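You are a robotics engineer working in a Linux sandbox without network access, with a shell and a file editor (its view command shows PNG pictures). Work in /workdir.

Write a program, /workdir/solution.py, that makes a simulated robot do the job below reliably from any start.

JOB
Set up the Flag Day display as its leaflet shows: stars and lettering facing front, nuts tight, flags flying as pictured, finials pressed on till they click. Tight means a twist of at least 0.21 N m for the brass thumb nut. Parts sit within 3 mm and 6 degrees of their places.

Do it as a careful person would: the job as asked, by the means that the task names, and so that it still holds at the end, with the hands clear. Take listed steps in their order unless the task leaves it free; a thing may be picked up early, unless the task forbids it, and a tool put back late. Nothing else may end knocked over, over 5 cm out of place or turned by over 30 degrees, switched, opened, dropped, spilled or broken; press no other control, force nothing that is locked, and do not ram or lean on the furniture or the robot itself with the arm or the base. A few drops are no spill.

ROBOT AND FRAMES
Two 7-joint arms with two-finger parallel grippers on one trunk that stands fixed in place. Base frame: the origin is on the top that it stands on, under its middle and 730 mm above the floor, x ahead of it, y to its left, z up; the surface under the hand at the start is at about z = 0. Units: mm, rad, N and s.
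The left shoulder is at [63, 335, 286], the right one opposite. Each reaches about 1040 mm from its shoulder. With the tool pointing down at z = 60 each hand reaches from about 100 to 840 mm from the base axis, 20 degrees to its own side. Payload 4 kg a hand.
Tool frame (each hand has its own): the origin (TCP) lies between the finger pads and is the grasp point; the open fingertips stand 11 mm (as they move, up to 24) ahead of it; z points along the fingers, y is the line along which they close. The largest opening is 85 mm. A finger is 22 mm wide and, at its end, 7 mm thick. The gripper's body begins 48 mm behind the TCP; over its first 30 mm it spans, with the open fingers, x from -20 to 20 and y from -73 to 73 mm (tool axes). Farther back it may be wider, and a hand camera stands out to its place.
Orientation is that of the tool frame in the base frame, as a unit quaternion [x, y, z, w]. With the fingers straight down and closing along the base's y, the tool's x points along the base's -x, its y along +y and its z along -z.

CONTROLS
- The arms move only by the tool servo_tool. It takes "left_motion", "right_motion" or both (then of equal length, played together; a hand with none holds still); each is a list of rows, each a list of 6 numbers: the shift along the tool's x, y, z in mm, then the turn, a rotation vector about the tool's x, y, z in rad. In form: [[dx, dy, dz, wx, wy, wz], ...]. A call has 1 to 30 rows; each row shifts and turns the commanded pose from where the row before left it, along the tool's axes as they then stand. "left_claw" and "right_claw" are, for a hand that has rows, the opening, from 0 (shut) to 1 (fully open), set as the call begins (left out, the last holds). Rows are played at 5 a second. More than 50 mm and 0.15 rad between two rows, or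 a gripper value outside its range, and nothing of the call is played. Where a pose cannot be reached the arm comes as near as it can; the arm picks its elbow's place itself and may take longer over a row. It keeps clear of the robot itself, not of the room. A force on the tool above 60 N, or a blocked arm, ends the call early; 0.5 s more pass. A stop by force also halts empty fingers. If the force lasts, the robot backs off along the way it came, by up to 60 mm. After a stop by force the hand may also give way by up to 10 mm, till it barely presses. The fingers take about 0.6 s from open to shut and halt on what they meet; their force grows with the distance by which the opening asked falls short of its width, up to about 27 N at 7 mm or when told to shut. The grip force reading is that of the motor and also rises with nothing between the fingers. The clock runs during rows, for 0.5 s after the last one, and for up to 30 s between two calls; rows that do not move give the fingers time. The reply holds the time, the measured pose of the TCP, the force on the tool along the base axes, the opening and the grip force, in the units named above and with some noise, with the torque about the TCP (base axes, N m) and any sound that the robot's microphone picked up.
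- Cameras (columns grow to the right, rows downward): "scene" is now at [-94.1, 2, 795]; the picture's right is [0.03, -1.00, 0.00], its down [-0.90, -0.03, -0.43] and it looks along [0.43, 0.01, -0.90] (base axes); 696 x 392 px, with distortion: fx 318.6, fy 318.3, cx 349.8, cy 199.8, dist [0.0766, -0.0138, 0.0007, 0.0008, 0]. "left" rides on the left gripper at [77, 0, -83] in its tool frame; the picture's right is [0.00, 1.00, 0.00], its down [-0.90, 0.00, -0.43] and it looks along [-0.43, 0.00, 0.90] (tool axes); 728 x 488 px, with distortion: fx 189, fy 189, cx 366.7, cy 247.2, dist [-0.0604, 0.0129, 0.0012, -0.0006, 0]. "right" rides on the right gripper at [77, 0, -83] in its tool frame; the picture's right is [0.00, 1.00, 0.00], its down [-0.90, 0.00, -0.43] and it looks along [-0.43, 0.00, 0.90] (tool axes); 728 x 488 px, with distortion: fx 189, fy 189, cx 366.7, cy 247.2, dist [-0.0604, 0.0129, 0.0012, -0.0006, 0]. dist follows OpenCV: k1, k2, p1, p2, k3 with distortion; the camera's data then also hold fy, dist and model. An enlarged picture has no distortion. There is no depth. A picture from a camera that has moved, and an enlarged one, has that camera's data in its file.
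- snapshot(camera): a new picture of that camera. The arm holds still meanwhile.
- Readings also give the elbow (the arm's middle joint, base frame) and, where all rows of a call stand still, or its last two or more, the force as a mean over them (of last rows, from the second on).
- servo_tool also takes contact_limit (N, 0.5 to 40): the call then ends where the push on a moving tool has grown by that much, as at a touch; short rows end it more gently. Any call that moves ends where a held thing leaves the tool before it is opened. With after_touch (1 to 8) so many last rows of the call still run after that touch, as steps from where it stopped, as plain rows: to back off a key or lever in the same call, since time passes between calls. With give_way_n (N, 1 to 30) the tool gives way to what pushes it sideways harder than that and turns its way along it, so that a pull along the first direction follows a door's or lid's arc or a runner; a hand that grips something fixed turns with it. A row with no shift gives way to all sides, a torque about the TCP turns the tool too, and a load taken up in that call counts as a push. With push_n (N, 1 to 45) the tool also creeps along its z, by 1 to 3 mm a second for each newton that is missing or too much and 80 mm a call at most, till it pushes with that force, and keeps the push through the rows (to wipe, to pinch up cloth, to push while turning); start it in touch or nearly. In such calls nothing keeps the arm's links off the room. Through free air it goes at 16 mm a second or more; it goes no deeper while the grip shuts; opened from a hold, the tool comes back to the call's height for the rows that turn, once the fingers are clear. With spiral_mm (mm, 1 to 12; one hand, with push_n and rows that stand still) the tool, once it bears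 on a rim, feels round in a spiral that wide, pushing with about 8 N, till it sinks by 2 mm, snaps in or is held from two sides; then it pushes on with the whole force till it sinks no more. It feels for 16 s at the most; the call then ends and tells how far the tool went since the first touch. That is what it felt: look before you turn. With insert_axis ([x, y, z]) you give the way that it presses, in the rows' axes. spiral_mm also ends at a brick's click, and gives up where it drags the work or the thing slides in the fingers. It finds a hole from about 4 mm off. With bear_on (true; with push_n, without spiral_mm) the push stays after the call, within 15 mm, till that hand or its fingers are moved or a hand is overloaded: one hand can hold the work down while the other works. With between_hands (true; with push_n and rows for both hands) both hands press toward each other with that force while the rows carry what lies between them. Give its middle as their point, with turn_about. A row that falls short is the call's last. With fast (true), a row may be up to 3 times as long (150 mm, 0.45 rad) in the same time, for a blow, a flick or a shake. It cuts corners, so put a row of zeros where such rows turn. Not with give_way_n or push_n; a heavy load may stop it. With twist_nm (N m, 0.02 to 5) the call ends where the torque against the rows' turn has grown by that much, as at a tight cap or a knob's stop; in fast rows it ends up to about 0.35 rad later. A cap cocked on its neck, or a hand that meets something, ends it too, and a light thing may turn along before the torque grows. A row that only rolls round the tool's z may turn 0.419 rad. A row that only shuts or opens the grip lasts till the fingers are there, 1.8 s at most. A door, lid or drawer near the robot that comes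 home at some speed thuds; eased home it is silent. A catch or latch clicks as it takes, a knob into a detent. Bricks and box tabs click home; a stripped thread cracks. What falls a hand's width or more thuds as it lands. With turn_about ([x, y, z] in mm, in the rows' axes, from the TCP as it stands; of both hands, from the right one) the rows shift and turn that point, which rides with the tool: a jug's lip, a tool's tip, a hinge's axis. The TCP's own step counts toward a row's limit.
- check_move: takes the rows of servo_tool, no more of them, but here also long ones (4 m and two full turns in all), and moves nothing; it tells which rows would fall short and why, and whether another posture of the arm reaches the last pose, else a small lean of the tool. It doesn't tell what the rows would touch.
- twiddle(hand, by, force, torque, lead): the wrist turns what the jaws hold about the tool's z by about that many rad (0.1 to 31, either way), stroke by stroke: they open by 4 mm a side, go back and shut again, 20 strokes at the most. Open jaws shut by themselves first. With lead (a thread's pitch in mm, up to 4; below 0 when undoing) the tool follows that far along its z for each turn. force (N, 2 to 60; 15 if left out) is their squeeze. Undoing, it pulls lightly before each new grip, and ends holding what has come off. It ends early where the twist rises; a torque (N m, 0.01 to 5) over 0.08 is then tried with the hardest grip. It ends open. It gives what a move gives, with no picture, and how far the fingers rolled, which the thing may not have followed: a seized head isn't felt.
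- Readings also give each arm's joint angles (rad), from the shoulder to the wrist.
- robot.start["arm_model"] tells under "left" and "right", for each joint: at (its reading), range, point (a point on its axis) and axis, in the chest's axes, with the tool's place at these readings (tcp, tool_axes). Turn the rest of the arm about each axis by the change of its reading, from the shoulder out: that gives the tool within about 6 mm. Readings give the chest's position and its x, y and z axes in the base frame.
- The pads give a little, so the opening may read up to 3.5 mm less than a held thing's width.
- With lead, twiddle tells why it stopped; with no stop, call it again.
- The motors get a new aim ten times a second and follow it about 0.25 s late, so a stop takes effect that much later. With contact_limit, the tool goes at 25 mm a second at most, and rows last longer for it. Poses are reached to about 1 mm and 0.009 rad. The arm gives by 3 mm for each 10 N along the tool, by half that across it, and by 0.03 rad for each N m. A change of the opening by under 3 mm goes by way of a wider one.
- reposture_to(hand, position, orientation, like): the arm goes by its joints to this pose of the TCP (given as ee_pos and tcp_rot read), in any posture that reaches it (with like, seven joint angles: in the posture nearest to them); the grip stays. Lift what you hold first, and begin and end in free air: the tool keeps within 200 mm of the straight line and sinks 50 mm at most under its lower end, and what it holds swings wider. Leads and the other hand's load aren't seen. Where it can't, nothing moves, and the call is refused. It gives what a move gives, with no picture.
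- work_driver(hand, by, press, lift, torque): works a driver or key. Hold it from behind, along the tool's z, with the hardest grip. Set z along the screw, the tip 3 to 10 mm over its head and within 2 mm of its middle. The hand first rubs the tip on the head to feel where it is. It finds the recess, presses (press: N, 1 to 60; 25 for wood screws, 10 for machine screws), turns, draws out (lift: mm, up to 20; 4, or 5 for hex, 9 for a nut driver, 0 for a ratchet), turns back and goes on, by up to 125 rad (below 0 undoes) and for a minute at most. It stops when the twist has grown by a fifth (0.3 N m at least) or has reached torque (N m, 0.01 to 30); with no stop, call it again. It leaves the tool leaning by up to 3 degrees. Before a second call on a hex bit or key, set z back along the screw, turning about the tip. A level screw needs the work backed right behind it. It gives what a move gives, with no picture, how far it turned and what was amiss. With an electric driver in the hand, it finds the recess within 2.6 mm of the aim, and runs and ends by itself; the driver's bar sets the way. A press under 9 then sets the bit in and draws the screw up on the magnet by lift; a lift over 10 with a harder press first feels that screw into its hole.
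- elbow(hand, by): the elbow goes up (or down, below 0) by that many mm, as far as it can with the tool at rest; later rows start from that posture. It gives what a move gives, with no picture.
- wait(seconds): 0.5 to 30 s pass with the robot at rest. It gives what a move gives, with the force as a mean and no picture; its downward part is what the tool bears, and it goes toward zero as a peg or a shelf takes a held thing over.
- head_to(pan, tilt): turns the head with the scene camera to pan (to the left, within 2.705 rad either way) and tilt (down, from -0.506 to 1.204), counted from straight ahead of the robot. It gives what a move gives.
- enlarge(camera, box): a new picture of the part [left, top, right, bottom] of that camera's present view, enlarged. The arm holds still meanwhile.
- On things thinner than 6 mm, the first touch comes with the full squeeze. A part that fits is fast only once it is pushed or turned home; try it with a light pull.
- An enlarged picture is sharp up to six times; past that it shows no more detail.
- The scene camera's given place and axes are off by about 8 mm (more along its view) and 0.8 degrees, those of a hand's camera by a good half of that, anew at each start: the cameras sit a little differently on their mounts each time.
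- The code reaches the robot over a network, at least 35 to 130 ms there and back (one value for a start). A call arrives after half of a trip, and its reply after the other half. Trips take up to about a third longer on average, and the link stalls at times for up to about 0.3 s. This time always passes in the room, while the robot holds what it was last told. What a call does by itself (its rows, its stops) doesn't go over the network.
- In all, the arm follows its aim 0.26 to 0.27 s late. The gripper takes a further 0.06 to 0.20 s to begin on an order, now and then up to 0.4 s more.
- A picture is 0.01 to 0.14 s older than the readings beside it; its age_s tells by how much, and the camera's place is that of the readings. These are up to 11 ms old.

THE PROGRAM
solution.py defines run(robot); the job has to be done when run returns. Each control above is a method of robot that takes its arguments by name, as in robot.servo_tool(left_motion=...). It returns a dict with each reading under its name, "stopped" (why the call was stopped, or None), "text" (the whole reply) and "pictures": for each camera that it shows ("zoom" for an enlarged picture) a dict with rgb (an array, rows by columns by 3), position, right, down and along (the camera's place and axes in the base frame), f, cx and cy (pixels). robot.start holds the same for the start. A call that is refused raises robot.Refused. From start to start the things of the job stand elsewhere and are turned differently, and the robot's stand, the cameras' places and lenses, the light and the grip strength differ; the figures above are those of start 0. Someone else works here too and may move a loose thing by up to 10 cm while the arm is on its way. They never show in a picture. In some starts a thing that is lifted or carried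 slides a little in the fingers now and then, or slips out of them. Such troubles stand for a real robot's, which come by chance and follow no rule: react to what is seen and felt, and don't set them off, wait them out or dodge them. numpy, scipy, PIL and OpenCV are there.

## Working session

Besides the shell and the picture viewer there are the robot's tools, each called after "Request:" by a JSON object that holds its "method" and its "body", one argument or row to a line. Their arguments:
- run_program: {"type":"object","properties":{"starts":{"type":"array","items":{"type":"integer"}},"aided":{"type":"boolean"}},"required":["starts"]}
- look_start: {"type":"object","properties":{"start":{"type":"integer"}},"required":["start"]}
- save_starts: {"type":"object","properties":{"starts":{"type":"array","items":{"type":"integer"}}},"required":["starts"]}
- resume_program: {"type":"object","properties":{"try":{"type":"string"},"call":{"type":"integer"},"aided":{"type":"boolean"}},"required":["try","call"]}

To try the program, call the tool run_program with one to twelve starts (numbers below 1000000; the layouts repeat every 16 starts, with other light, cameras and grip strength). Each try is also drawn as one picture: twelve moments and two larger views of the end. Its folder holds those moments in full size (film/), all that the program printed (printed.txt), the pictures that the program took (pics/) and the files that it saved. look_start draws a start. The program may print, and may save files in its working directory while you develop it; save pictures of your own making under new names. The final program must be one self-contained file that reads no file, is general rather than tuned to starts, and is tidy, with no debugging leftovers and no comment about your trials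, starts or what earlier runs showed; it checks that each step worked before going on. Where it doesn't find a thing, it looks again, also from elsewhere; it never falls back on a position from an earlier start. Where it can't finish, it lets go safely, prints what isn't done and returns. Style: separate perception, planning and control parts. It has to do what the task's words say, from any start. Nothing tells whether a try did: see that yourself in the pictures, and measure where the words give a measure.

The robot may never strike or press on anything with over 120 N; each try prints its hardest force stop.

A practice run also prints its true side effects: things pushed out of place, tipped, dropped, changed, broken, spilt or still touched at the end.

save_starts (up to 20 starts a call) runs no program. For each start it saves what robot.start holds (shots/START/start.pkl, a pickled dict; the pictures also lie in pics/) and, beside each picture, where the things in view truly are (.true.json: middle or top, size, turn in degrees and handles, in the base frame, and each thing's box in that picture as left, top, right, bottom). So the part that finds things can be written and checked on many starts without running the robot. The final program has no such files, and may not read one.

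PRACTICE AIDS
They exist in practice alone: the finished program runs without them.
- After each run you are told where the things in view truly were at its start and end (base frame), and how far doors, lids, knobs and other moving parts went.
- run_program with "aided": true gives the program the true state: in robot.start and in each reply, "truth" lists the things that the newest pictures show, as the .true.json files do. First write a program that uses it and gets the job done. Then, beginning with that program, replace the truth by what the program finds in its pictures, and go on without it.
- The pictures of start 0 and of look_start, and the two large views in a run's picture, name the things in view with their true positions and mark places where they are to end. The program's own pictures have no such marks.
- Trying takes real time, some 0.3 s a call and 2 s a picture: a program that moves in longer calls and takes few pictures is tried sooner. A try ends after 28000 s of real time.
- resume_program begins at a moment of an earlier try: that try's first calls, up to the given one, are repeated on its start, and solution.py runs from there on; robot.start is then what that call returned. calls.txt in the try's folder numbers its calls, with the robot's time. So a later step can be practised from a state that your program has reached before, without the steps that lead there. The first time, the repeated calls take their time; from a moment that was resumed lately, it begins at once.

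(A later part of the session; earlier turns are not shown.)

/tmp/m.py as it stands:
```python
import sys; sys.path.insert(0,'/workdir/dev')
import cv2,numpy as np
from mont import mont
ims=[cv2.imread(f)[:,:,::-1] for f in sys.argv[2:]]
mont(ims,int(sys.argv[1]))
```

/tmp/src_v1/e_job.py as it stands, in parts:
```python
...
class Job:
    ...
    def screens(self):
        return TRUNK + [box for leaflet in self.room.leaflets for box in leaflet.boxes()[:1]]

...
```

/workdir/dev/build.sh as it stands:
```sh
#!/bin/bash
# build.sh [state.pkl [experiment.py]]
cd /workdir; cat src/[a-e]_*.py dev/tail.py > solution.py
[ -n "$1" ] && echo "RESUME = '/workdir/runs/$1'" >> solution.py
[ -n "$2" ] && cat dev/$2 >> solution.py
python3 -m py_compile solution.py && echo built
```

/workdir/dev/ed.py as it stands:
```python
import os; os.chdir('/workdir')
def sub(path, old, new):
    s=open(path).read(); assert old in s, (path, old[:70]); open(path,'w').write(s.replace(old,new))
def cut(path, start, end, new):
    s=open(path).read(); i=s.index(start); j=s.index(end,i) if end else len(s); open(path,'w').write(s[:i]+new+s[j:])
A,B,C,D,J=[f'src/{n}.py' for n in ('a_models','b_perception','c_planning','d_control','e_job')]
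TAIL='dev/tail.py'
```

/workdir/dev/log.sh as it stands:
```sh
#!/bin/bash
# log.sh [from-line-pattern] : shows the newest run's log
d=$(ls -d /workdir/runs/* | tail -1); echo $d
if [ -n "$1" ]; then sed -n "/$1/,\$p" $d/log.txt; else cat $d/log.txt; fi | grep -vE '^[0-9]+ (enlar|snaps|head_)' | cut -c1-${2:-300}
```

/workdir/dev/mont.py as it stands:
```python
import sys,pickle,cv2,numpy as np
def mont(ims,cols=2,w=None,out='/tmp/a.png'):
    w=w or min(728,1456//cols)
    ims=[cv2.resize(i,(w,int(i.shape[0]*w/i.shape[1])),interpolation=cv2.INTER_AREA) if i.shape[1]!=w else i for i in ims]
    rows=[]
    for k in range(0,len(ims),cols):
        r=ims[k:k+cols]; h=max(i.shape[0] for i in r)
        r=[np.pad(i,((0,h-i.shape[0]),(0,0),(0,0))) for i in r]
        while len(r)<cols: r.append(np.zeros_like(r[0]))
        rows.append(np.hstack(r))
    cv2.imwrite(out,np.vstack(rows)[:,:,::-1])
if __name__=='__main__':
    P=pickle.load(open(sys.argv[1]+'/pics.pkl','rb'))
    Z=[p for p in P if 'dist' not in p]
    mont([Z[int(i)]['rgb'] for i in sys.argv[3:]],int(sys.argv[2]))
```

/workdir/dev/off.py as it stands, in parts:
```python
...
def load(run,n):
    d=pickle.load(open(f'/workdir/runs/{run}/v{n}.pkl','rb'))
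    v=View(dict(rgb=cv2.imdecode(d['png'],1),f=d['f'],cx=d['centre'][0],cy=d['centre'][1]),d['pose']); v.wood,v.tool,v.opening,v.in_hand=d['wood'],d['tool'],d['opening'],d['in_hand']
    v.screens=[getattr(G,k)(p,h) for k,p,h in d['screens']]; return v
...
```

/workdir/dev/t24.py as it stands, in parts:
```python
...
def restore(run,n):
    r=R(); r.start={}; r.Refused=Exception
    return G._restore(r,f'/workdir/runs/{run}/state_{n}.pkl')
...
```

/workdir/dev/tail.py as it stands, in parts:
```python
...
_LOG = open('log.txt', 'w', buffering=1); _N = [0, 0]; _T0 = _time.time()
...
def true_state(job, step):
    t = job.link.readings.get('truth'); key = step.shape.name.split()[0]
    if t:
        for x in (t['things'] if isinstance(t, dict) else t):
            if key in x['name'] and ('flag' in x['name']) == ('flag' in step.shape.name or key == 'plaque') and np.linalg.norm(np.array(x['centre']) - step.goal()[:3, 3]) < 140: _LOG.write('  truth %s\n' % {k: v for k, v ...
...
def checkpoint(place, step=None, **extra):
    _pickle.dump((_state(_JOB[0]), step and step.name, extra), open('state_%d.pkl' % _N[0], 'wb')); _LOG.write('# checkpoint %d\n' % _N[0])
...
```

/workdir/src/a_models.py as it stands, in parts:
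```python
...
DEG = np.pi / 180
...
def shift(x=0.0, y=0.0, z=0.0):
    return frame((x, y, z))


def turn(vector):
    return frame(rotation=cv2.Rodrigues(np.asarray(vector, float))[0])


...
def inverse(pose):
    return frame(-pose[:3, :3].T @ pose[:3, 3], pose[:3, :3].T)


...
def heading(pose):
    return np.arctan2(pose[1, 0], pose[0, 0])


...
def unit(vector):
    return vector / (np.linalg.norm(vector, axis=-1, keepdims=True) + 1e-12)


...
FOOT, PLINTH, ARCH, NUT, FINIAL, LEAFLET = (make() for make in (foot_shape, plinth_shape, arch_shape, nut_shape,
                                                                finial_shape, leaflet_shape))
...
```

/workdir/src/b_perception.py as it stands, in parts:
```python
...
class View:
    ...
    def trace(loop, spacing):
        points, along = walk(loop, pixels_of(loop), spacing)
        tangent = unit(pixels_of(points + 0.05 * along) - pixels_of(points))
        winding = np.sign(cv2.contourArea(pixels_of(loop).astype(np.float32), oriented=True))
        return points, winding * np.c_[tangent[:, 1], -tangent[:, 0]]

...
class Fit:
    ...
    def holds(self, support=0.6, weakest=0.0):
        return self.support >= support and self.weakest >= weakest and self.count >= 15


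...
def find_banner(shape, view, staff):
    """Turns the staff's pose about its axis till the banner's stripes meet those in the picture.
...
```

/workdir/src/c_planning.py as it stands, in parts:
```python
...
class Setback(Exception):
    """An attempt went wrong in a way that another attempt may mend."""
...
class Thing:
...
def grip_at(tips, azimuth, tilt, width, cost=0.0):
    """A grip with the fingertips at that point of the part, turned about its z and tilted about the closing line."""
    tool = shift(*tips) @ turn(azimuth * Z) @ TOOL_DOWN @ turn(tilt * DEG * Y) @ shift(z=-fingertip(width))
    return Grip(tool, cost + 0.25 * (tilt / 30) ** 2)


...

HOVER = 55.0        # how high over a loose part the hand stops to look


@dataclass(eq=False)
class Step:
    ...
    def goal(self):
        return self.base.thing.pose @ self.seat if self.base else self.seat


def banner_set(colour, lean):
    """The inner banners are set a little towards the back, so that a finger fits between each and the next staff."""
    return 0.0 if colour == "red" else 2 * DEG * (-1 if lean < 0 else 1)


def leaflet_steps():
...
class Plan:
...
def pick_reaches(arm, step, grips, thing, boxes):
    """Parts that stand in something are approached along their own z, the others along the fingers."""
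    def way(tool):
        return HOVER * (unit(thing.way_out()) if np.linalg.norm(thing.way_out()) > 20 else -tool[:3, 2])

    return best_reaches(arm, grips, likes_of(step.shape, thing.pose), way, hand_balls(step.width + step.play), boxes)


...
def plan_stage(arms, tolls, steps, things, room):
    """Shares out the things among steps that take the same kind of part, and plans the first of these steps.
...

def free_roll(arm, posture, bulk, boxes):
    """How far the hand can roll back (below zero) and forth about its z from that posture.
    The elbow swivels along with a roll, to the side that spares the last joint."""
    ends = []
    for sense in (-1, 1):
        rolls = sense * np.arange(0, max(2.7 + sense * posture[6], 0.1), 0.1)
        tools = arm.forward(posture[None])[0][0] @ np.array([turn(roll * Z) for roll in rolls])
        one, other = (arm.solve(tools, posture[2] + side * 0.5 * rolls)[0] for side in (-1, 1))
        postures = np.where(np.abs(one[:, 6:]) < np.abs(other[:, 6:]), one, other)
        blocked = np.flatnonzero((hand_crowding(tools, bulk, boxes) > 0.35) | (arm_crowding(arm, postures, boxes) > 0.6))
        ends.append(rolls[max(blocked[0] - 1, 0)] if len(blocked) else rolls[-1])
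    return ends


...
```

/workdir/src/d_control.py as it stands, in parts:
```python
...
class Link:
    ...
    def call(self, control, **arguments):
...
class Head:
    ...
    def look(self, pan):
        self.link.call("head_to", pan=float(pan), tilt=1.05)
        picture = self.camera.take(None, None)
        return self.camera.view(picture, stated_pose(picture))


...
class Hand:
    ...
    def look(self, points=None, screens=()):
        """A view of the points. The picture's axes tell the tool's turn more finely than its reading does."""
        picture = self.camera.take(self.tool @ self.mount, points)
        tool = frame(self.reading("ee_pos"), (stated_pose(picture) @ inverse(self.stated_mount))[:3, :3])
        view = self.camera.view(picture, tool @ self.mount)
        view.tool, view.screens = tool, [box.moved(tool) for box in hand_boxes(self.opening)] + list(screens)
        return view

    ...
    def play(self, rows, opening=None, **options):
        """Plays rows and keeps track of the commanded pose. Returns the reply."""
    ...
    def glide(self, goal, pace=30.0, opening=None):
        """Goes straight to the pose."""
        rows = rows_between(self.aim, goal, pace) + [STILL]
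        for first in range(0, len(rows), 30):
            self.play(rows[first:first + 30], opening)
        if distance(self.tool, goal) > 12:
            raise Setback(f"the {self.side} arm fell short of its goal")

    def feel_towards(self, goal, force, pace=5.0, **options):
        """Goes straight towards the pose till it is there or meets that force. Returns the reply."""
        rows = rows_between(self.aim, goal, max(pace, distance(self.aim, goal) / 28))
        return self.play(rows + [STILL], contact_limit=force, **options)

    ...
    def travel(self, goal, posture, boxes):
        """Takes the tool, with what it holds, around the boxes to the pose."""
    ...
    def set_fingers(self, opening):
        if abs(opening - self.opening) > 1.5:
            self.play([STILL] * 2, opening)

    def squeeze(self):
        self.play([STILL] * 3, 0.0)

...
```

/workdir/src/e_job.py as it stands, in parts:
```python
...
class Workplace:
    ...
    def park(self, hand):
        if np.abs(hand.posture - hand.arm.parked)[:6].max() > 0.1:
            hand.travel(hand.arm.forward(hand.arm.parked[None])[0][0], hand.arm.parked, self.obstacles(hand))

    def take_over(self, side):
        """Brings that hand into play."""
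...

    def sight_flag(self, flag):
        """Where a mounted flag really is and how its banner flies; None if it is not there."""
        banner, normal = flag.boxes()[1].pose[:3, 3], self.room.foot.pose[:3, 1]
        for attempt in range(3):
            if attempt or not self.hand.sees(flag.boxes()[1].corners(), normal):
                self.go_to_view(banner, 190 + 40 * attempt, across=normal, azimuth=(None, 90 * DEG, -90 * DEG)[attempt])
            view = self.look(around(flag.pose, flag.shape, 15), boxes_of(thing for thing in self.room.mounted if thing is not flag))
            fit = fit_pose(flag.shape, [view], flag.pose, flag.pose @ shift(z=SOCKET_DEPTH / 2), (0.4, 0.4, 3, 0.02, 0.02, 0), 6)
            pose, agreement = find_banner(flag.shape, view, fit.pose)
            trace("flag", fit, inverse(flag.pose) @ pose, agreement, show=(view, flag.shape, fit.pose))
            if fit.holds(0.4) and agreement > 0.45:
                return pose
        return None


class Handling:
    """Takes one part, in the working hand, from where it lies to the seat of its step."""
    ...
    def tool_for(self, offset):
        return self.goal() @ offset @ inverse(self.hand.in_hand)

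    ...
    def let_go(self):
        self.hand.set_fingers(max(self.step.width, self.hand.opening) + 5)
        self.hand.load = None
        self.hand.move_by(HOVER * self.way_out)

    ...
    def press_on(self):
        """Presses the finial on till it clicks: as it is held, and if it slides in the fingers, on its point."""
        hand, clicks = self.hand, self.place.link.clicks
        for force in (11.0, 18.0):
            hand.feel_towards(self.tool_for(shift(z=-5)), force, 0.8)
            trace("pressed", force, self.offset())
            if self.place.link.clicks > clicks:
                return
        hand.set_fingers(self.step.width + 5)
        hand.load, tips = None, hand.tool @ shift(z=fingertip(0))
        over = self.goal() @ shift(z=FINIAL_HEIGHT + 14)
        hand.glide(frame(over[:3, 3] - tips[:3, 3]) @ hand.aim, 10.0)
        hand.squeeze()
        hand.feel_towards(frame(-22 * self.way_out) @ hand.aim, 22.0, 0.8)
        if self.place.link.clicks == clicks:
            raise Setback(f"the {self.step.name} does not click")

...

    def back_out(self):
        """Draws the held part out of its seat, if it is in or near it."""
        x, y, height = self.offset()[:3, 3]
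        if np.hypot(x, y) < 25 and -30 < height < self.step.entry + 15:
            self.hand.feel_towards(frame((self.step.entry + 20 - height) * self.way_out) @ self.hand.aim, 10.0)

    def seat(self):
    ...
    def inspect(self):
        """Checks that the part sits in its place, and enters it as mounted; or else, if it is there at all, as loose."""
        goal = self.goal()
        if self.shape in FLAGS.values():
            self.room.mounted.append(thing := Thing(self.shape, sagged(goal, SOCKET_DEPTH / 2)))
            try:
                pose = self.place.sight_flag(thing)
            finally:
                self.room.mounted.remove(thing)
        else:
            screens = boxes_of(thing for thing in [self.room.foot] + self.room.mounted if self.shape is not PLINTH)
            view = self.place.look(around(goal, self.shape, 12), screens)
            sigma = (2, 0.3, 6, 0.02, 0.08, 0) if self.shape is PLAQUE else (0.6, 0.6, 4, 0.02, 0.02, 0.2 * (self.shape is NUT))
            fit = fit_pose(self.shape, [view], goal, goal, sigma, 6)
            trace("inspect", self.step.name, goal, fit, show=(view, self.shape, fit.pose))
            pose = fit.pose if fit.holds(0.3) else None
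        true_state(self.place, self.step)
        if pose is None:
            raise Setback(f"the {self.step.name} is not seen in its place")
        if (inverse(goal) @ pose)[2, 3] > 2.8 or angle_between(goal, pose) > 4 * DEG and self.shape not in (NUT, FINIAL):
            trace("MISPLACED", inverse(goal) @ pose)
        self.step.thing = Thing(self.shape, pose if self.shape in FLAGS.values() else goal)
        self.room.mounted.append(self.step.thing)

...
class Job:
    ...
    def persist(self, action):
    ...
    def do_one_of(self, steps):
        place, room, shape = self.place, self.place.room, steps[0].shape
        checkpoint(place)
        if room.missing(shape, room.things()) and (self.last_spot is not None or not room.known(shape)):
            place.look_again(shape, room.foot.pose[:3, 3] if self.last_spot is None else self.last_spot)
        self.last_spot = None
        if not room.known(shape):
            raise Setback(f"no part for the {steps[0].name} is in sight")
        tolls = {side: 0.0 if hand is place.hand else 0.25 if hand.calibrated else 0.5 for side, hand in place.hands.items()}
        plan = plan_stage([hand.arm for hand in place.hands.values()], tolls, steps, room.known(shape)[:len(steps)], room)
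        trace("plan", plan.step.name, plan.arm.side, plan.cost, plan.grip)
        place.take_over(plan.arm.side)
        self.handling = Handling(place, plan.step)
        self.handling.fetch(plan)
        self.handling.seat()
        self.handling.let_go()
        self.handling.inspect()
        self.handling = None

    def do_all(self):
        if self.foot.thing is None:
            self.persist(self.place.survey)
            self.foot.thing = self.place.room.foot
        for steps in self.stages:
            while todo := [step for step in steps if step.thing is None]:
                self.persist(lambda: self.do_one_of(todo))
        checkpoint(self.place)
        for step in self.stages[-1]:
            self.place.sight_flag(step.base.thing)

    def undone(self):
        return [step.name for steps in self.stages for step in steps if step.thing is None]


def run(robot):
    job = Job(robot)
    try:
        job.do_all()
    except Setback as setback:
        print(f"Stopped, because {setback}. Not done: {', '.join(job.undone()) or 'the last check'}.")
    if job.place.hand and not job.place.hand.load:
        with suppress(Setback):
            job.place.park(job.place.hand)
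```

View /tmp/a.png

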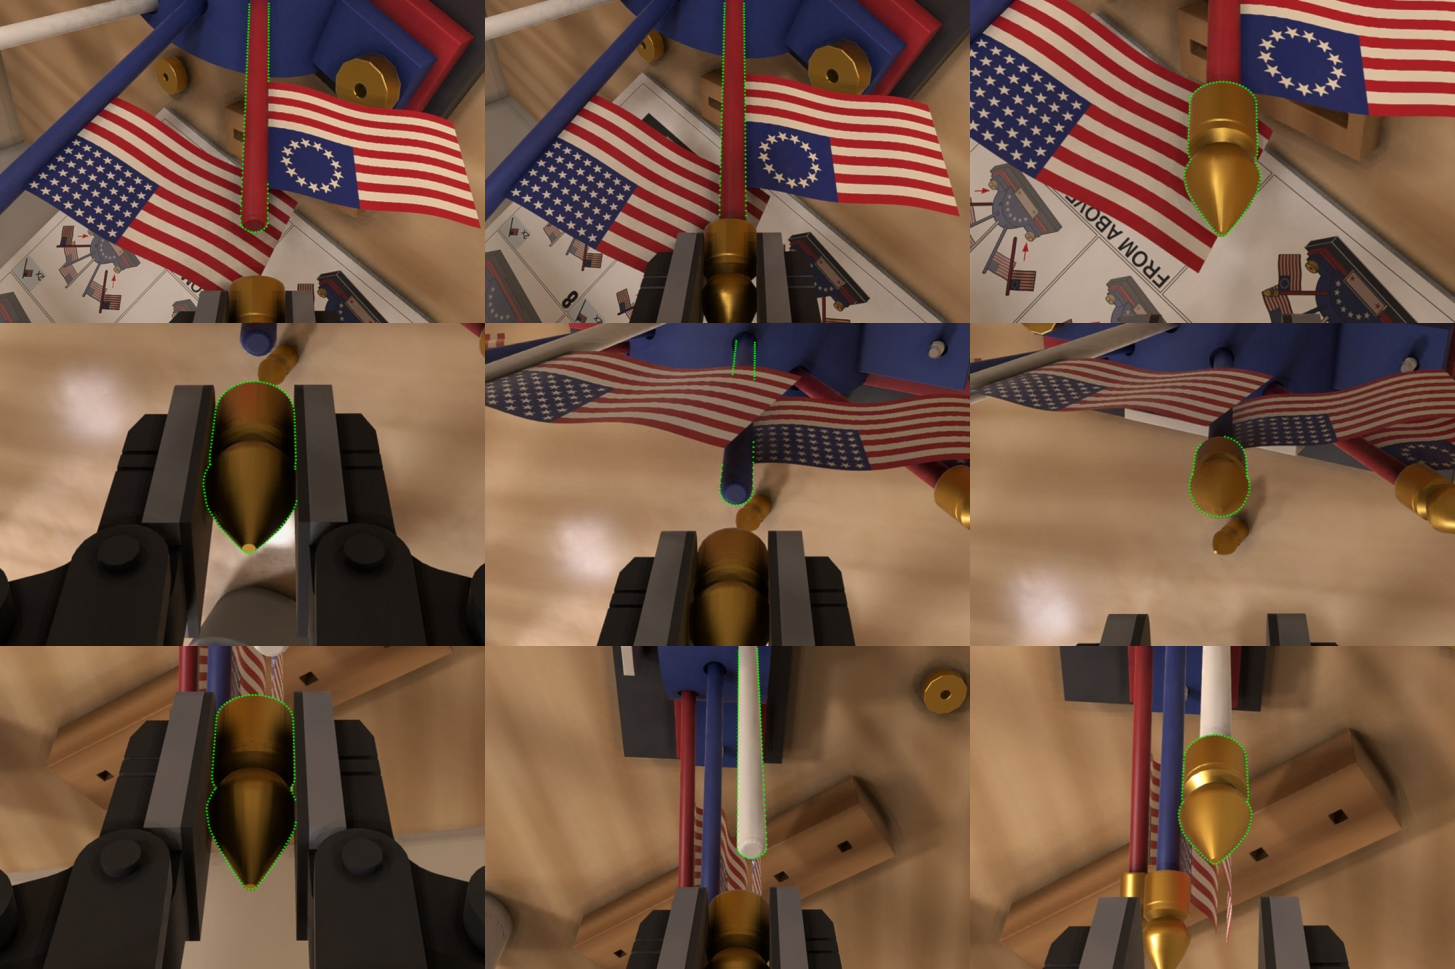

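```bash
cd /workdir && cat dev/off.py; cat dev/t24.py | head -30; ls runs/027_start0/v*.pkl | head -40 | xargs -n1 basename | tr '\n' ' '
```

```text
import sys,pickle,glob,time,types
G=types.ModuleType('G'); sys.modules['G']=G
exec(compile(''.join(open(f).read() for f in sorted(glob.glob('/workdir/src/[a-e]_*.py'))),'src','exec'),G.__dict__)
from G import *
from mont import mont
np.set_printoptions(precision=2,suppress=True,linewidth=200)
def overlay(v,items):
    im=v.rgb.copy()
    for shape,pose in items:
        pts,n,h=visible_edges(shape,inverse(v.pose)@pose,v)
        for u,hh in zip(v.project(carry(pose,pts)),h): cv2.circle(im,(int(u[0]*16),int(u[1]*16)),12,(255,255,0) if hh else (0,255,0),-1,cv2.LINE_AA,4)
    return im
def show(T): return '(%.2f %.2f %.2f yaw %.2f tilt %.2f)'%(*T[:3,3],heading(T)/DEG,np.arccos(min(1,abs(T[2,2])))/DEG)
G.trace=lambda *a,**k: None
G.checkpoint=G.trace
def load(run,n):
    d=pickle.load(open(f'/workdir/runs/{run}/v{n}.pkl','rb'))
    v=View(dict(rgb=cv2.imdecode(d['png'],1),f=d['f'],cx=d['centre'][0],cy=d['centre'][1]),d['pose']); v.wood,v.tool,v.opening,v.in_hand=d['wood'],d['tool'],d['opening'],d['in_hand']
    v.screens=[getattr(G,k)(p,h) for k,p,h in d['screens']]; return v
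import json
def pic(path):
    d=json.load(open(path+'.json')); d['rgb']=cv2.imread(path+'.png')[:,:,::-1]; return d
from off import *
import re
src=open('/workdir/dev/tail.py').read()
exec(src[src.index('_SHAPES ='):src.index('def _short')].replace('_pickle','pickle'),G.__dict__); G.pickle=pickle
class R: pass
def restore(run,n):
    r=R(); r.start={}; r.Refused=Exception
    return G._restore(r,f'/workdir/runs/{run}/state_{n}.pkl')
if __name__=='__main__':
    job,_,_=restore('026_start0',222); hand=job.hand
    steps=[s for s in job.stages[6] if s.thing is None]; things=[t for t in job.room.loose if t.shape is steps[0].shape]
    plan=plan_stage([h.arm for h in job.hands.values()],{'left':.5,'right':0},steps,things,job.room)
    job.room.loose.remove(plan.thing); ih=inverse(plan.grip); boxes=job.obstacles(hand)
    reach=seat_reaches(hand.arm,plan.step,[plan.grip],boxes)[0]
    start=shift(z=36)@plan.pick.part@plan.grip; q=hand.arm.solve(start[None],plan.pick.posture[2])[0][0]
    bulk=carried_bulk(plan.step.shape,ih,8)
    route=plan_route(hand.arm,start,q,reach.hover,reach.posture,bulk,boxes); print(route)
    for a,b in zip(route,route[1:]):
        for s in np.linspace(0,1,9):
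            p=a+s*(b-a); T=hand.arm.forward(p[None])[0][0]; pts=carry(T@ih,plan.step.shape.balls[:,:3])
            print('%.2f'%s,T[:3,3].round(),'tip',(T@ih)[:3,3].round(),'staff dir',(T@ih)[:3,2],[round(float(bx.gaps(pts).min())) for bx in hand.arm.boxes(p)[:3]], round(min(bx.gaps(pts).min() for bx in boxes)))
v225.pkl v233.pkl v234.pkl v241.pkl v245.pkl v252.pkl v253.pkl v257.pkl v258.pkl v267.pkl v268.pkl v285.pkl v286.pkl v290.pkl v291.pkl v302.pkl v307.pkl v314.pkl v315.pkl v321.pkl v326.pkl v333.pkl v334.pkl v346.pkl v351.pkl v353.pkl v356.pkl v359.pkl v361.pkl v363.pkl v366.pkl v370.pkl v372.pkl v375.pkl v377.pkl v380.pkl v383.pkl v385.pkl v387.pkl v389.pkl 
```

```bash
cd /workdir/dev && cat > t25.py <<'E'
from t24 import *
job=restore('027_start0',241)
flags=[s for st in job.stages[4:7] for s in st]
for n in (241,253,258,268,286,291,302,315,321,334,346,351,353,356,359,361,363,366,370,372,375,377,380,383,385,387,389,406,418,431,437):
    try: v=load('027_start0',n)
    except Exception: continue
    v.screens=v.screens[:5]
    out=[]
    for s in flags:
        pose,a=find_banner(s.shape,v,s.thing.pose)
        ideal=s.goal()@turn(-banner_set(s.shape.colour,-1 if 'left' in s.name else 1)*Z)
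        out.append('%s %6.1f(%.2f)'%(s.name[:7],heading(inverse(ideal)@pose)/DEG,a) if a>0.4 else ' '*20)
    print(n,' | '.join(out))
E
python3 t25.py
```

```text
241                      |                      | left bl   -3.5(0.89) |                      | left re    1.5(0.99)
253                      |                      | left bl   -4.0(0.93) |                      | left re    1.5(0.99)
258                      |                      | left bl   -4.5(0.77) |                      | left re    1.5(0.99)
268                      |                      | left bl   -5.0(0.78) |                      | left re    2.0(0.99)
286                      |                      | left bl   -5.5(0.93) |                      | left re    3.5(1.00)
291                      |                      | left bl   -5.5(0.76) |                      | left re    3.5(1.00)
302                      |                      | left bl   -9.0(0.83) |                      | left re    5.0(0.68)
315                      | right b    4.1(0.94) |                      | right r    3.1(0.83) |                     
321                      | right b    5.1(0.80) |                      | right r    4.1(0.69) |                     
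334                      |                      |                      |                      |                     
346                      |                      |                      |                      |                     
351                      |                      |                      |                      |                     
353                      |                      |                      |                      |                     
356                      |                      | left bl   -6.0(0.87) |                      | left re    7.5(0.45)
359                      |                      |                      |                      | left re    9.0(0.99)
361                      | right b    4.1(0.72) |                      | right r    7.1(0.84) |                     
363                      |                      |                      |                      |                     
366                      |                      |                      |                      |                     
370                      | right b    5.6(0.66) |                      | right r    6.1(0.76) |                     
372                      |                      |                      |                      |                     
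375                      |                      |                      |                      |                     
377                      |                      |                      |                      |                     
380 white f    4.5(0.70) |                      |                      |                      |                     
383                      |                      |                      |                      | left re   10.0(0.89)
385                      |                      |                      | right r    7.1(0.77) |                     
387                      |                      |                      |                      |                     
389                      |                      |                      |                      |                     
406 white f    5.5(0.51) | right b    4.1(0.74) |                      | right r    3.1(0.50) |                     
418                      | right b   13.6(0.78) |                      |                      |                     
431                      |                      |                      |                      |                     
437                      | right b   17.6(0.42) |                      |                      |                     
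```

```bash
cd /workdir/dev && cat > e1.py <<'E'
from ed import *
cut(J,'''        hand, clicks = self.hand, self.place.link.clicks
        for force in (11.0, 18.0):''','''            trace("pressed"''','''        hand, clicks = self.hand, self.place.link.clicks
        for depth, force in ((5.5, 11.0), (9.0, 7.0)):
            hand.feel_towards(self.tool_for(shift(z=-depth)), force, 0.8)
''')
sub(J,'''    def back_out(self):''','''    def turn_flag(self, plan, angle):
        """Turns a flag in its socket by its finial."""
        hand, finial = self.hand, plan.pick.part
        self.way_out = finial[:3, 2]
        hand.set_fingers(self.step.width + self.step.play)
        self.place.travel(plan.pick.hover, plan.pick.posture)
        if not hand.feel_towards(finial @ plan.grip, 3.0)["stopped"]:
            hand.squeeze()
        if hand.holds(self.step.width):
            hand.glide(finial @ turn(angle * Z) @ plan.grip, 1.0)
        self.let_go()

    def back_out(self):''')
sub(J,'''                self.room.mounted.remove(thing)
        else:''','''                self.room.mounted.remove(thing)
        elif self.shape is FINIAL:
            pose = goal
        else:''')
sub(J,'''        checkpoint(self.place)
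        for step in self.stages[-1]:
            self.place.sight_flag(step.base.thing)
''','''        checkpoint(self.place)
        for _ in range(4):
            if not any([self.persist(lambda: self.straighten(finial)) for finial in self.stages[-1]]):
                return
        raise Setback("the flags do not stay straight")

    def straighten(self, finial):
        """Looks how the flag under that finial flies and, if need be, turns it. Returns whether it had to."""
        place, flag = self.place, finial.base
        pose = place.sight_flag(flag.thing, finial.thing)
        if pose is None:
            raise Setback(f"the {flag.name} is not seen")
        flag.thing.pose = pose
        finial.thing.pose, twist = finial.goal(), flag.twist()
        trace("twist", flag.name, twist / DEG)
        true_state(place, flag)
        if abs(twist) < STRAIGHT:
            return False
        plan = plan_regrip([hand.arm for hand in place.hands.values()], self.tolls(), finial, place.room)
        place.take_over(plan.arm.side)
        self.handling = Handling(place, finial)
        self.handling.turn_flag(plan, -twist)
        self.handling, flag.thing.pose = None, pose @ turn(-twist * Z)
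        return True

    def tolls(self):
        """What it costs to bring each hand into play."""
        return {side: 0.0 if hand is self.place.hand else 0.25 if hand.calibrated else 0.5 for side, hand in self.place.hands.items()}
''')
sub(J,'''        tolls = {side: 0.0 if hand is place.hand else 0.25 if hand.calibrated else 0.5 for side, hand in place.hands.items()}
        plan = plan_stage([hand.arm for hand in place.hands.values()], tolls,''','''        plan = plan_stage([hand.arm for hand in place.hands.values()], self.tolls(),''')
sub(J,'''    def sight_flag(self, flag):''','''    def sight_flag(self, flag, finial=None):''')
sub(C,'''        return self.base.thing.pose @ self.seat if self.base else self.seat
''','''        return self.base.thing.pose @ self.seat if self.base else self.seat

    def twist(self):
        """By how much a flag is turned about its staff, out of the plane of the display."""
        local = inverse(self.base.thing.pose) @ self.thing.pose
        wanted = unit(np.cross(Y, local[:3, 2])) * np.sign(self.seat[0, 0])
        return np.arctan2(np.cross(wanted, local[:3, 0]) @ local[:3, 2], wanted @ local[:3, 0])
''')
sub(C,'''HOVER = 55.0        # how high over a loose part the hand stops to look
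''','''HOVER = 55.0            # how high over a loose part the hand stops to look
STRAIGHT = 2.5 * DEG    # a banner that is turned by less flies as pictured
''')
sub(C,'''def free_roll(''','''def plan_regrip(arms, tolls, step, room):
    """Plans to take hold of a mounted finial, by its bulb."""
    grips = [grip_at((0, 0, 14), 0, tilt, step.width) for tilt in range(-45, 46, 15)]
    plans = []
    for arm, other in zip(arms, reversed(arms)):
        boxes = room.boxes(without=step.thing) + other.boxes(other.parked)
        picks = pick_reaches(arm, step, [grip.tool for grip in grips], step.thing, boxes)
        plans += [Plan(arm, step, step.thing, grip.tool, pick, grip.cost + pick.cost + tolls[arm.side]) for grip, pick in zip(grips, picks)]
    best = min(plans, key=lambda plan: plan.cost)
    if not np.isfinite(best.cost):
        raise Setback(f"no way to take hold of the {step.name}")
    return best


def free_roll(''')
E
python3 e1.py; cat > x1.py <<'E'
def experiment(job):
    job.stages[2][:] = [s for s in job.stages[2] if s.thing]
    for s in job.stages[-1]:
        if s.thing is None: s.thing = Thing(FINIAL, s.goal()); job.place.room.mounted.append(s.thing)
    job.do_all()
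    P = job.place; P.park(P.hand)
    for k in range(4):
        P.head.look(-0.2)
        _LOG.write(str([(x['name'][:5], x['centre'], x['yaw'], x['tilt']) for x in P.link.readings['truth']['things'] if 'tin flag' in x['name']] if isinstance(P.link.readings['truth'], dict) else [(x['name'][:5], x['centre'], x['yaw'], x.get('tilt')) for x in P.link.readings['truth'] if 'tin flag' in x['name']]) + '\n')
        P.link.call('wait', seconds=30)
E
cd ..; dev/build.sh 027_start0/state_437.pkl x1.py
```

```text
built
```

Request:
{"method": "resume_program", "body": {
  "try": "027_start0",
  "call": 437,
  "aided": true
}}

```text
start 0: the program ran to its end; ended at 1111 s after 114 calls; force stops 0; side effects: none; picture: runs/028_start0/film.png
truly, at the start (base frame, mm): cast iron foot middle [348.0, -69.0, 27.0], turned -102.0 degrees; red plinth middle [265.0, 150.0, 6.0], turned -8.0 degrees; starred arch middle [235.0, 265.0, 32.0], turned 169.0 degrees; red-staffed tin flag middle [223.0, -399.0, 84.0], turned -66.0 degrees; blue-staffed tin flag middle [326.0, -353.0, 91.0], turned -66.0 degrees; white-staffed tin flag middle [428.0, -307.0, 99.0], turned -66.0 degrees; blue-staffed tin flag middle [377.0, -330.0, 91.0], turned -66.0 degrees; red-staffed tin flag middle [274.0, -376.0, 84.0], turned -66.0 degrees; flag day plaque middle [482.0, -39.0, 26.0], turned -79.0 degrees; gilt finial middle [220.0, 73.0, 17.0], turned -150.0 degrees; gilt finial middle [184.0, -49.0, 17.0], turned 157.0 degrees; gilt finial middle [206.0, 6.0, 17.0], turned 161.0 degrees; gilt finial middle [202.0, -91.0, 17.0], turned 179.0 degrees; gilt finial middle [230.0, -45.0, 17.0], turned -150.0 degrees; brass thumb nut middle [490.0, 74.0, 7.0], turned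 -176.0 degrees; brass thumb nut middle [487.0, -169.0, 7.0], turned -169.0 degrees
truly, at the end (base frame, mm): cast iron foot middle [348.0, -69.0, 27.0], turned -103.0 degrees; red plinth middle [359.0, -71.0, 24.0], turned 78.0 degrees; starred arch middle [359.0, -72.0, 62.0], turned -102.0 degrees; red-staffed tin flag middle [365.0, 32.0, 80.0], turned 78.0 degrees; blue-staffed tin flag middle [354.0, -151.0, 122.0], turned -86.0 degrees; white-staffed tin flag middle [369.0, -114.0, 153.0], turned -100.0 degrees; blue-staffed tin flag middle [377.0, 5.0, 122.0], turned 79.0 degrees; red-staffed tin flag middle [325.0, -170.0, 80.0], turned -101.0 degrees; flag day plaque middle [309.0, -60.0, 27.0], turned -103.0 degrees; gilt finial middle [380.0, 7.0, 219.0], turned -147.0 degrees; gilt finial middle [371.0, 64.0, 164.0], turned -121.0 degrees; gilt finial middle [350.0, -159.0, 222.0], turned 15.0 degrees; gilt finial middle [319.0, -202.0, 164.0], turned 114.0 degrees; gilt finial middle [377.0, -81.0, 250.0], turned -132.0 degrees; brass thumb nut middle [381.0, 24.0, 51.0], turned 148.0 degrees; brass thumb nut middle [487.0, -169.0, 7.0], turned -169.0 degrees
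Traceback (most recent call last):
  File "solution.py", line 2200, in run
    _N[0] = int(RESUME.split('_')[-1][:-4]); experiment(_restore(spy, RESUME))
                                             ~~~~~~~~~~^^^^^^^^^^^^^^^^^^^^^^^
  File "solution.py", line 2213, in experiment
    job.do_all()
    ~~~~~~~~~~^^
  File "solution.py", line 2074, in do_all
    raise Setback("the flags do not stay straight")
<run_path>.Setback: the flags do not stay straight
```

```bash
cd /workdir; dev/log.sh | grep -vE "^[0-9]+ (repos|enlar|servo  )|seen |truth" | cut -c1-190 | grep -v "servo {claw: 1" | head -90
```

```text
/workdir/runs/028_start0
# checkpoint 437
* flag fit[sup 0.94/0.90 n 81 v [-0.9  -0.35  0.64] mr [-5.  10.8  0. ] sd [0.17 0.37 2.99]] <-1.06 -0.42 0.64 | -0.17 0.66 10.50> 0.99 @o001
* twist left red flag 12.00
442 servo {claw: 0.33} 2r0 r t871 p[211.6 87.2 207.4] F[-0.5 0.5 -0.3] w28.7 g0 
445 servo {lim: 3.0} 12r[-27.5 -0.0 47.63] r t879 p[364.5 74.0 180.9] F[0.1 -0.3 0.4] w28.7 g0 
446 servo {claw: 0.0} 3r0 r t880 p[364.4 74.1 180.8] F[-0.1 0.5 -0.1] w15.7 g27 
448 servo {claw: 0.25} 2r0 r t883 p[364.3 75.7 179.2] F[-0.2 1.0 -0.1] w21.4 g0 
* flag fit[sup 0.97/0.95 n 111 v [-0.45  0.52 -0.42] mr [-13.8  -0.8   0. ] sd [0.3  0.28 2.99]] <-0.44 0.31 -0.42 | -0.79 0.02 5.00> 0.97 @o002
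* twist right red flag 5.07
454 servo {claw: 0.33} 2r0 r t897 p[158.7 -168.2 208.2] F[0.2 -0.3 0.2] w28.3 g0 
457 servo {lim: 3.0} 12r[14.24 0.0 53.13] r t906 p[323.2 -216.9 178.4] F[-0.1 0.5 0.1] w28.3 g0 
458 servo {claw: 0.0} 3r0 r t908 p[323.3 -217.0 178.4] F[-0.5 0.0 0.3] w15.7 g27 
460 servo {claw: 0.25} 2r0 r t910 p[324.2 -217.1 178.3] F[-0.3 -0.7 0.2] w20.9 g0 
* flag fit[sup 0.84/0.78 n 78 v [ 0.11 -0.01  0.05] mr [-2.2 -7.4  0. ] sd [0.13 0.39 3.  ]] <0.22 -0.05 0.05 | -0.09 -0.44 -5.50> 0.81 @o003
* twist left blue flag -8.47
466 servo {claw: 0.33} 2r0 r t925 p[227.5 54.5 265.9] F[0.1 0.4 -0.6] w28.4 g0 
468 servo {lim: 3.0} 12r[-14.23 0.0 53.12] r t930 p[377.6 10.1 240.6] F[0.3 -0.2 -0.5] w28.4 g0 
469 servo {claw: 0.0} 3r0 r t932 p[377.6 10.2 240.5] F[-0.5 0.2 0.5] w15.4 g27 
471 servo {claw: 0.25} 2r0 r t935 p[378.7 9.0 240.7] F[0.6 0.2 0.9] w21.4 g0 
* flag fit[sup 0.98/0.96 n 114 v [-0.35  0.33 -0.06] mr [-9.   5.5  0. ] sd [0.26 0.31 3.  ]] <-0.43 0.19 -0.05 | -0.51 0.33 1.50> 0.97 @o004
* twist right blue flag 4.56
476 servo {claw: 0.33} 2r0 r t946 p[183.6 -143.0 265.7] F[-0.7 -0.1 -0.3] w27.5 g0 
478 servo {lim: 3.0} 13r[0.0 0.0 55.0] r t953 p[346.7 -163.1 237.0] F[-0.4 -1.2 0.8] w27.5 g0 
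479 servo {claw: 0.0} 3r0 r t954 p[346.7 -163.1 237.0] F[0.4 -0.3 -0.6] w15.8 g26 
481 servo {claw: 0.25} 2r0 r t957 p[347.1 -163.0 237.4] F[0.6 0.5 0.8] w21.3 g0 
* flag fit[sup 0.97/0.95 n 109 v [ 0.05 -0.01  0.  ] mr [-1.8 -0.3  0. ] sd [0.13 0.38 3.  ]] <0.05 -0.04 0.00 | -0.11 -0.01 3.50> 0.94 @o005
* twist white flag 6.54
486 servo {claw: 0.33} 2r0 r t968 p[210.7 -92.4 309.0] F[-0.8 0.7 0.9] w28.7 g0 
488 servo {lim: 3.0} 12r[0.0 0.0 55.0] r t973 p[376.9 -83.2 271.0] F[0.2 0.6 -0.3] w28.7 g0 
489 servo {claw: 0.0} 3r0 r t975 p[376.9 -83.2 270.9] F[0.7 -0.6 0.5] w15.8 g27 
491 servo {claw: 0.25} 2r0 r t977 p[377.8 -82.9 270.8] F[0.9 -0.1 1.1] w21.1 g0 
* flag fit[sup 0.98/0.95 n 84 v [0.15 0.06 0.11] mr [  3.9 -11.    0. ] sd [0.17 0.37 2.99]] <0.32 0.12 0.11 | 0.23 -0.63 -0.00> 0.97 @o006
* twist left red flag 0.00
* flag fit[sup 0.97/0.95 n 112 v [ 0.09 -0.08 -0.01] mr [-5.8  7.6  0. ] sd [0.3  0.27 3.  ]] <-0.02 -0.17 -0.01 | -0.32 0.44 1.00> 0.98 @o007
* twist right red flag 0.99
* flag fit[sup 0.94/0.88 n 91 v [-0.01 -0.02 -0.  ] mr [6.4 4.9 0. ] sd [0.12 0.39 3.  ]] <-0.09 0.08 -0.00 | 0.37 0.29 -0.50> 0.91 @o008
* twist left blue flag -0.49
* flag fit[sup 0.97/0.96 n 114 v [-0.29  0.24  0.13] mr [-3.2 10.6  0. ] sd [0.25 0.32 3.  ]] <-0.45 0.19 0.13 | -0.06 0.63 11.00> 0.95 @o009
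* twist right blue flag 10.97
503 servo {claw: 0.33} 2r0 r t1004 p[182.9 -143.0 265.3] F[0.7 0.4 0.2] w28.7 g0 
506 servo {lim: 3.0} 12r[0.0 0.0 55.0] r t1012 p[346.7 -166.1 236.6] F[-0.8 0.0 0.9] w28.7 g0 
507 servo {claw: 0.0} 3r0 r t1014 p[346.8 -166.0 237.0] F[0.2 1.5 0.6] w15.7 g27 
509 servo {claw: 0.25} 2r0 r t1017 p[347.0 -164.9 236.8] F[-0.4 -0.5 0.6] w21.8 g0 
* flag fit[sup 0.99/0.98 n 112 v [-0.3   0.08 -0.03] mr [-4.3 -0.4  0. ] sd [0.12 0.39 3.  ]] <-0.29 0.02 -0.03 | -0.25 -0.01 2.00> 0.95 @o010
* twist white flag 2.00
* flag fit[sup 0.93/0.91 n 79 v [0.19 0.08 0.  ] mr [-0.7 -0.4  0. ] sd [0.17 0.37 3.  ]] <0.20 0.07 0.00 | -0.04 -0.02 0.00> 0.97 @o011
* twist left red flag 0.00
* flag fit[sup 0.97/0.96 n 112 v [-0.07  0.09 -0.01] mr [-4.  4.  0.] sd [0.3  0.27 3.  ]] <-0.13 0.03 -0.00 | -0.23 0.23 -0.00> 0.98 @o012
* twist right red flag 0.98
* flag fit[sup 0.94/0.90 n 91 v [ 0.04 -0.02 -0.  ] mr [2.4 0.  0. ] sd [0.12 0.39 3.  ]] <0.04 0.01 -0.00 | 0.14 0.00 0.00> 0.91 @o013
* twist left blue flag -0.49
* flag fit[sup 0.97/0.93 n 112 v [ 0.27 -0.19 -0.05] mr [-5.8  7.4  0. ] sd [0.25 0.32 3.  ]] <0.16 -0.27 -0.05 | -0.22 0.49 14.50> 0.93 @o014
* twist right blue flag 14.48
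522 servo {claw: 0.33} 2r0 r t1048 p[182.9 -144.0 265.2] F[-0.3 0.7 -0.1] w28.4 g0 
525 servo {lim: 3.0} 12r[0.0 0.0 55.0] r t1056 p[346.7 -166.6 235.3] F[0.3 -0.4 0.1] w28.4 g0 
526 servo {claw: 0.0} 3r0 r t1057 p[347.1 -166.3 236.1] F[-0.4 3.2 2.7] w15.5 g27 
528 servo {claw: 0.25} 2r0 r t1060 p[346.6 -166.4 236.3] F[-0.3 -0.3 -0.8] w21.8 g0 
* flag fit[sup 0.96/0.93 n 109 v [ 0.06 -0.01 -0.  ] mr [-1.7  0.6  0. ] sd [0.13 0.38 3.  ]] <0.05 -0.04 -0.00 | -0.10 0.03 -0.00> 0.95 @o015
* twist white flag 2.00
* flag fit[sup 0.96/0.93 n 82 v [0.07 0.03 0.  ] mr [-0.4 -0.7  0. ] sd [0.17 0.37 3.  ]] <0.08 0.03 0.00 | -0.02 -0.04 0.00> 0.97 @o016
* twist left red flag 0.00
* flag fit[sup 0.99/0.98 n 115 v [-0.01  0.02 -0.  ] mr [-3.3  4.5  0. ] sd [0.3  0.27 3.  ]] <-0.08 -0.03 -0.00 | -0.19 0.26 -0.00> 0.98 @o017
* twist right red flag 0.97
* flag fit[sup 0.91/0.81 n 88 v [ 0.02 -0.02 -0.  ] mr [ 3.9 -1.6  0. ] sd [0.12 0.39 3.  ]] <0.04 0.04 -0.00 | 0.22 -0.09 -0.00> 0.91 @o018
* twist left blue flag -0.50
* flag fit[sup 0.98/0.97 n 117 v [-0.01  0.01 -0.  ] mr [-3.8  1.1  0. ] sd [0.25 0.32 3.  ]] <-0.03 -0.04 -0.00 | -0.20 0.12 15.00> 0.92 @o019
* twist right blue flag 15.00
541 servo {claw: 0.33} 2r0 r t1092 p[183.1 -144.4 264.1] F[-0.7 -0.6 0.6] w27.5 g0 
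544 servo {lim: 3.0} 12r[0.0 0.0 55.0] r t1100 p[346.9 -165.8 236.0] F[0.0 1.1 0.0] w27.5 g0 
545 servo {claw: 0.0} 3r0 r t1101 p[347.0 -165.7 236.2] F[1.1 1.3 1.0] w15.9 g27 
547 servo {claw: 0.25} 2r0 r t1104 p[346.9 -165.3 236.3] F[0.5 0.0 0.3] w21.2 g0 
* flag fit[sup 0.98/0.96 n 112 v [ 0.22 -0.06  0.01] mr [-2.1  0.1  0. ] sd [0.13 0.38 3.  ]] <0.22 -0.09 0.01 | -0.12 0.01 -0.00> 0.96 @o020
* twist white flag 2.00
Traceback (most recent call last):
  File "solution.py", line 2200, in run
    _N[0] = int(RESUME.split('_')[-1][:-4]); experiment(_restore(spy, RESUME))
                                             ~~~~~~~~~~^^^^^^^^^^^^^^^^^^^^^^^
  File "solution.py", line 2213, in experiment
    job.do_all()
    ~~~~~~~~~~^^
  File "solution.py", line 2074, in do_all
    raise Setback("the flags do not stay straight")
<run_path>.Setback: the flags do not stay straight
END real 791 s
```

```bash
cd /workdir/runs/028_start0 && grep -nE "^ *(299|318|338|343|410|411|412|413|414|415|416|434)\b" calls.txt | cut -c1-250; grep -nE "^ *(415)\b" ../027_start0/calls.txt | cut -c1-250; python3 /tmp/m.py 2 o004.jpg o009.jpg o014.jpg o019.jpg
```

```text
299:299 596.8 s servo_tool
318:318 641.8 s servo_tool
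338:338 683.6 s servo_tool
343:343 696.0 s servo_tool
410:410 809.5 s servo_tool
411:411 810.5 s servo_tool
412:412 811.8 s servo_tool
413:413 813.6 s servo_tool
414:414 815.0 s servo_tool
415:415 821.4 s servo_tool
416:416 822.8 s servo_tool
434:434 856.1 s servo_tool
415:415 825.1 s servo_tool
```

View /tmp/a.png

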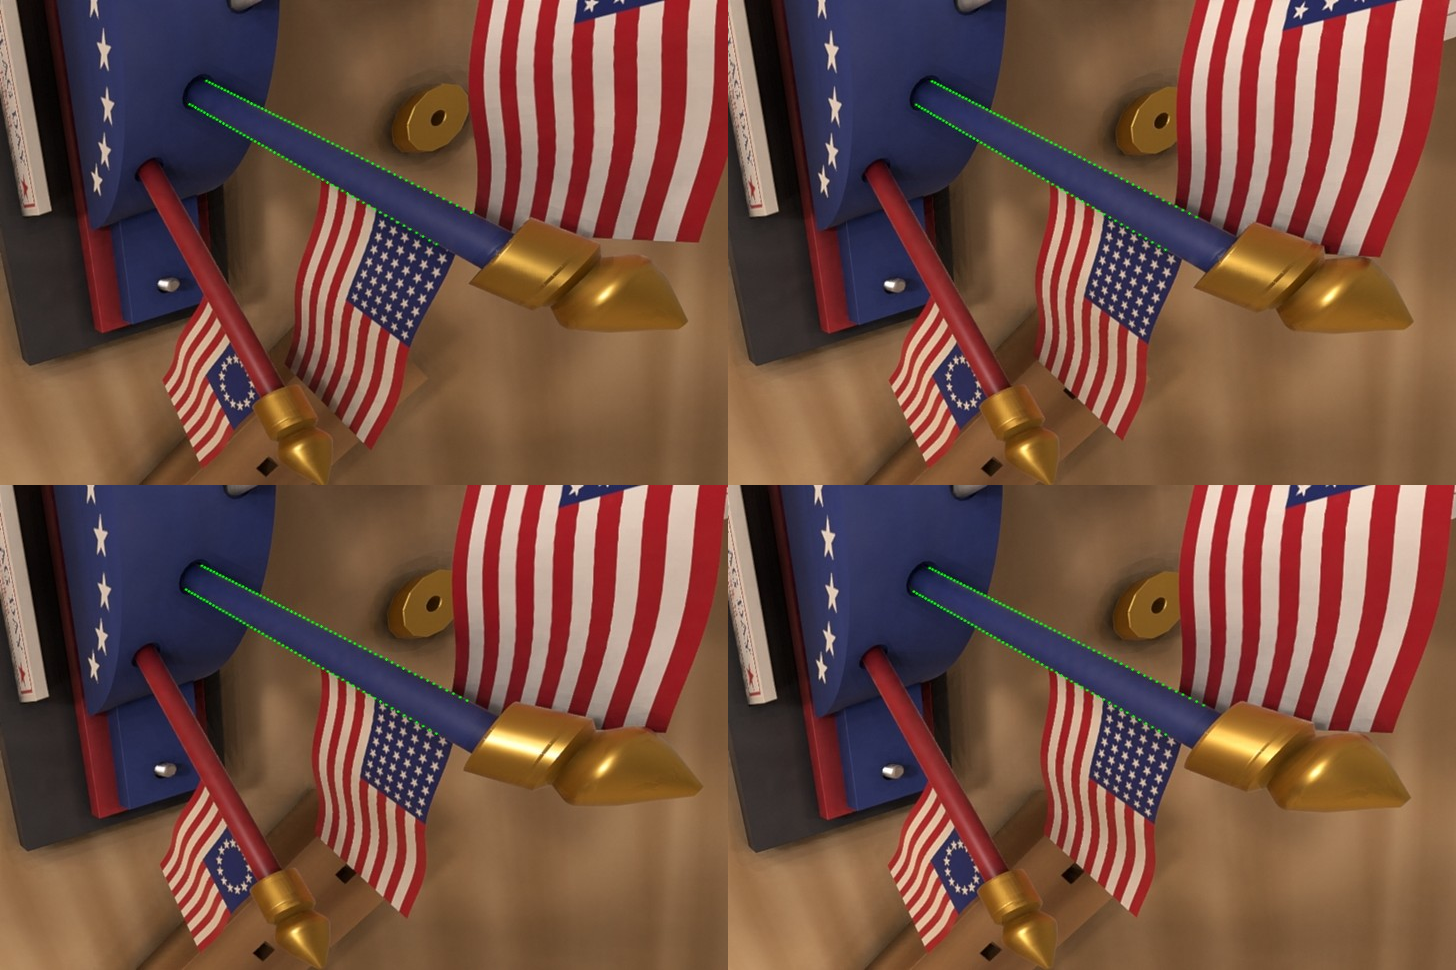

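```bash
cd /workdir && cat > solution.py <<'E'
import time, datetime, os
def run(robot):
    t0 = datetime.datetime.now()
    for k in range(6):
        r = robot.servo_tool(right_motion=[[0,0,(-1)**k*-1.0,0,0,0]]*25)
    print(t0.time(), datetime.datetime.now().time(), r['clock'], os.cpu_count())
E
```

```text
(no output)
```

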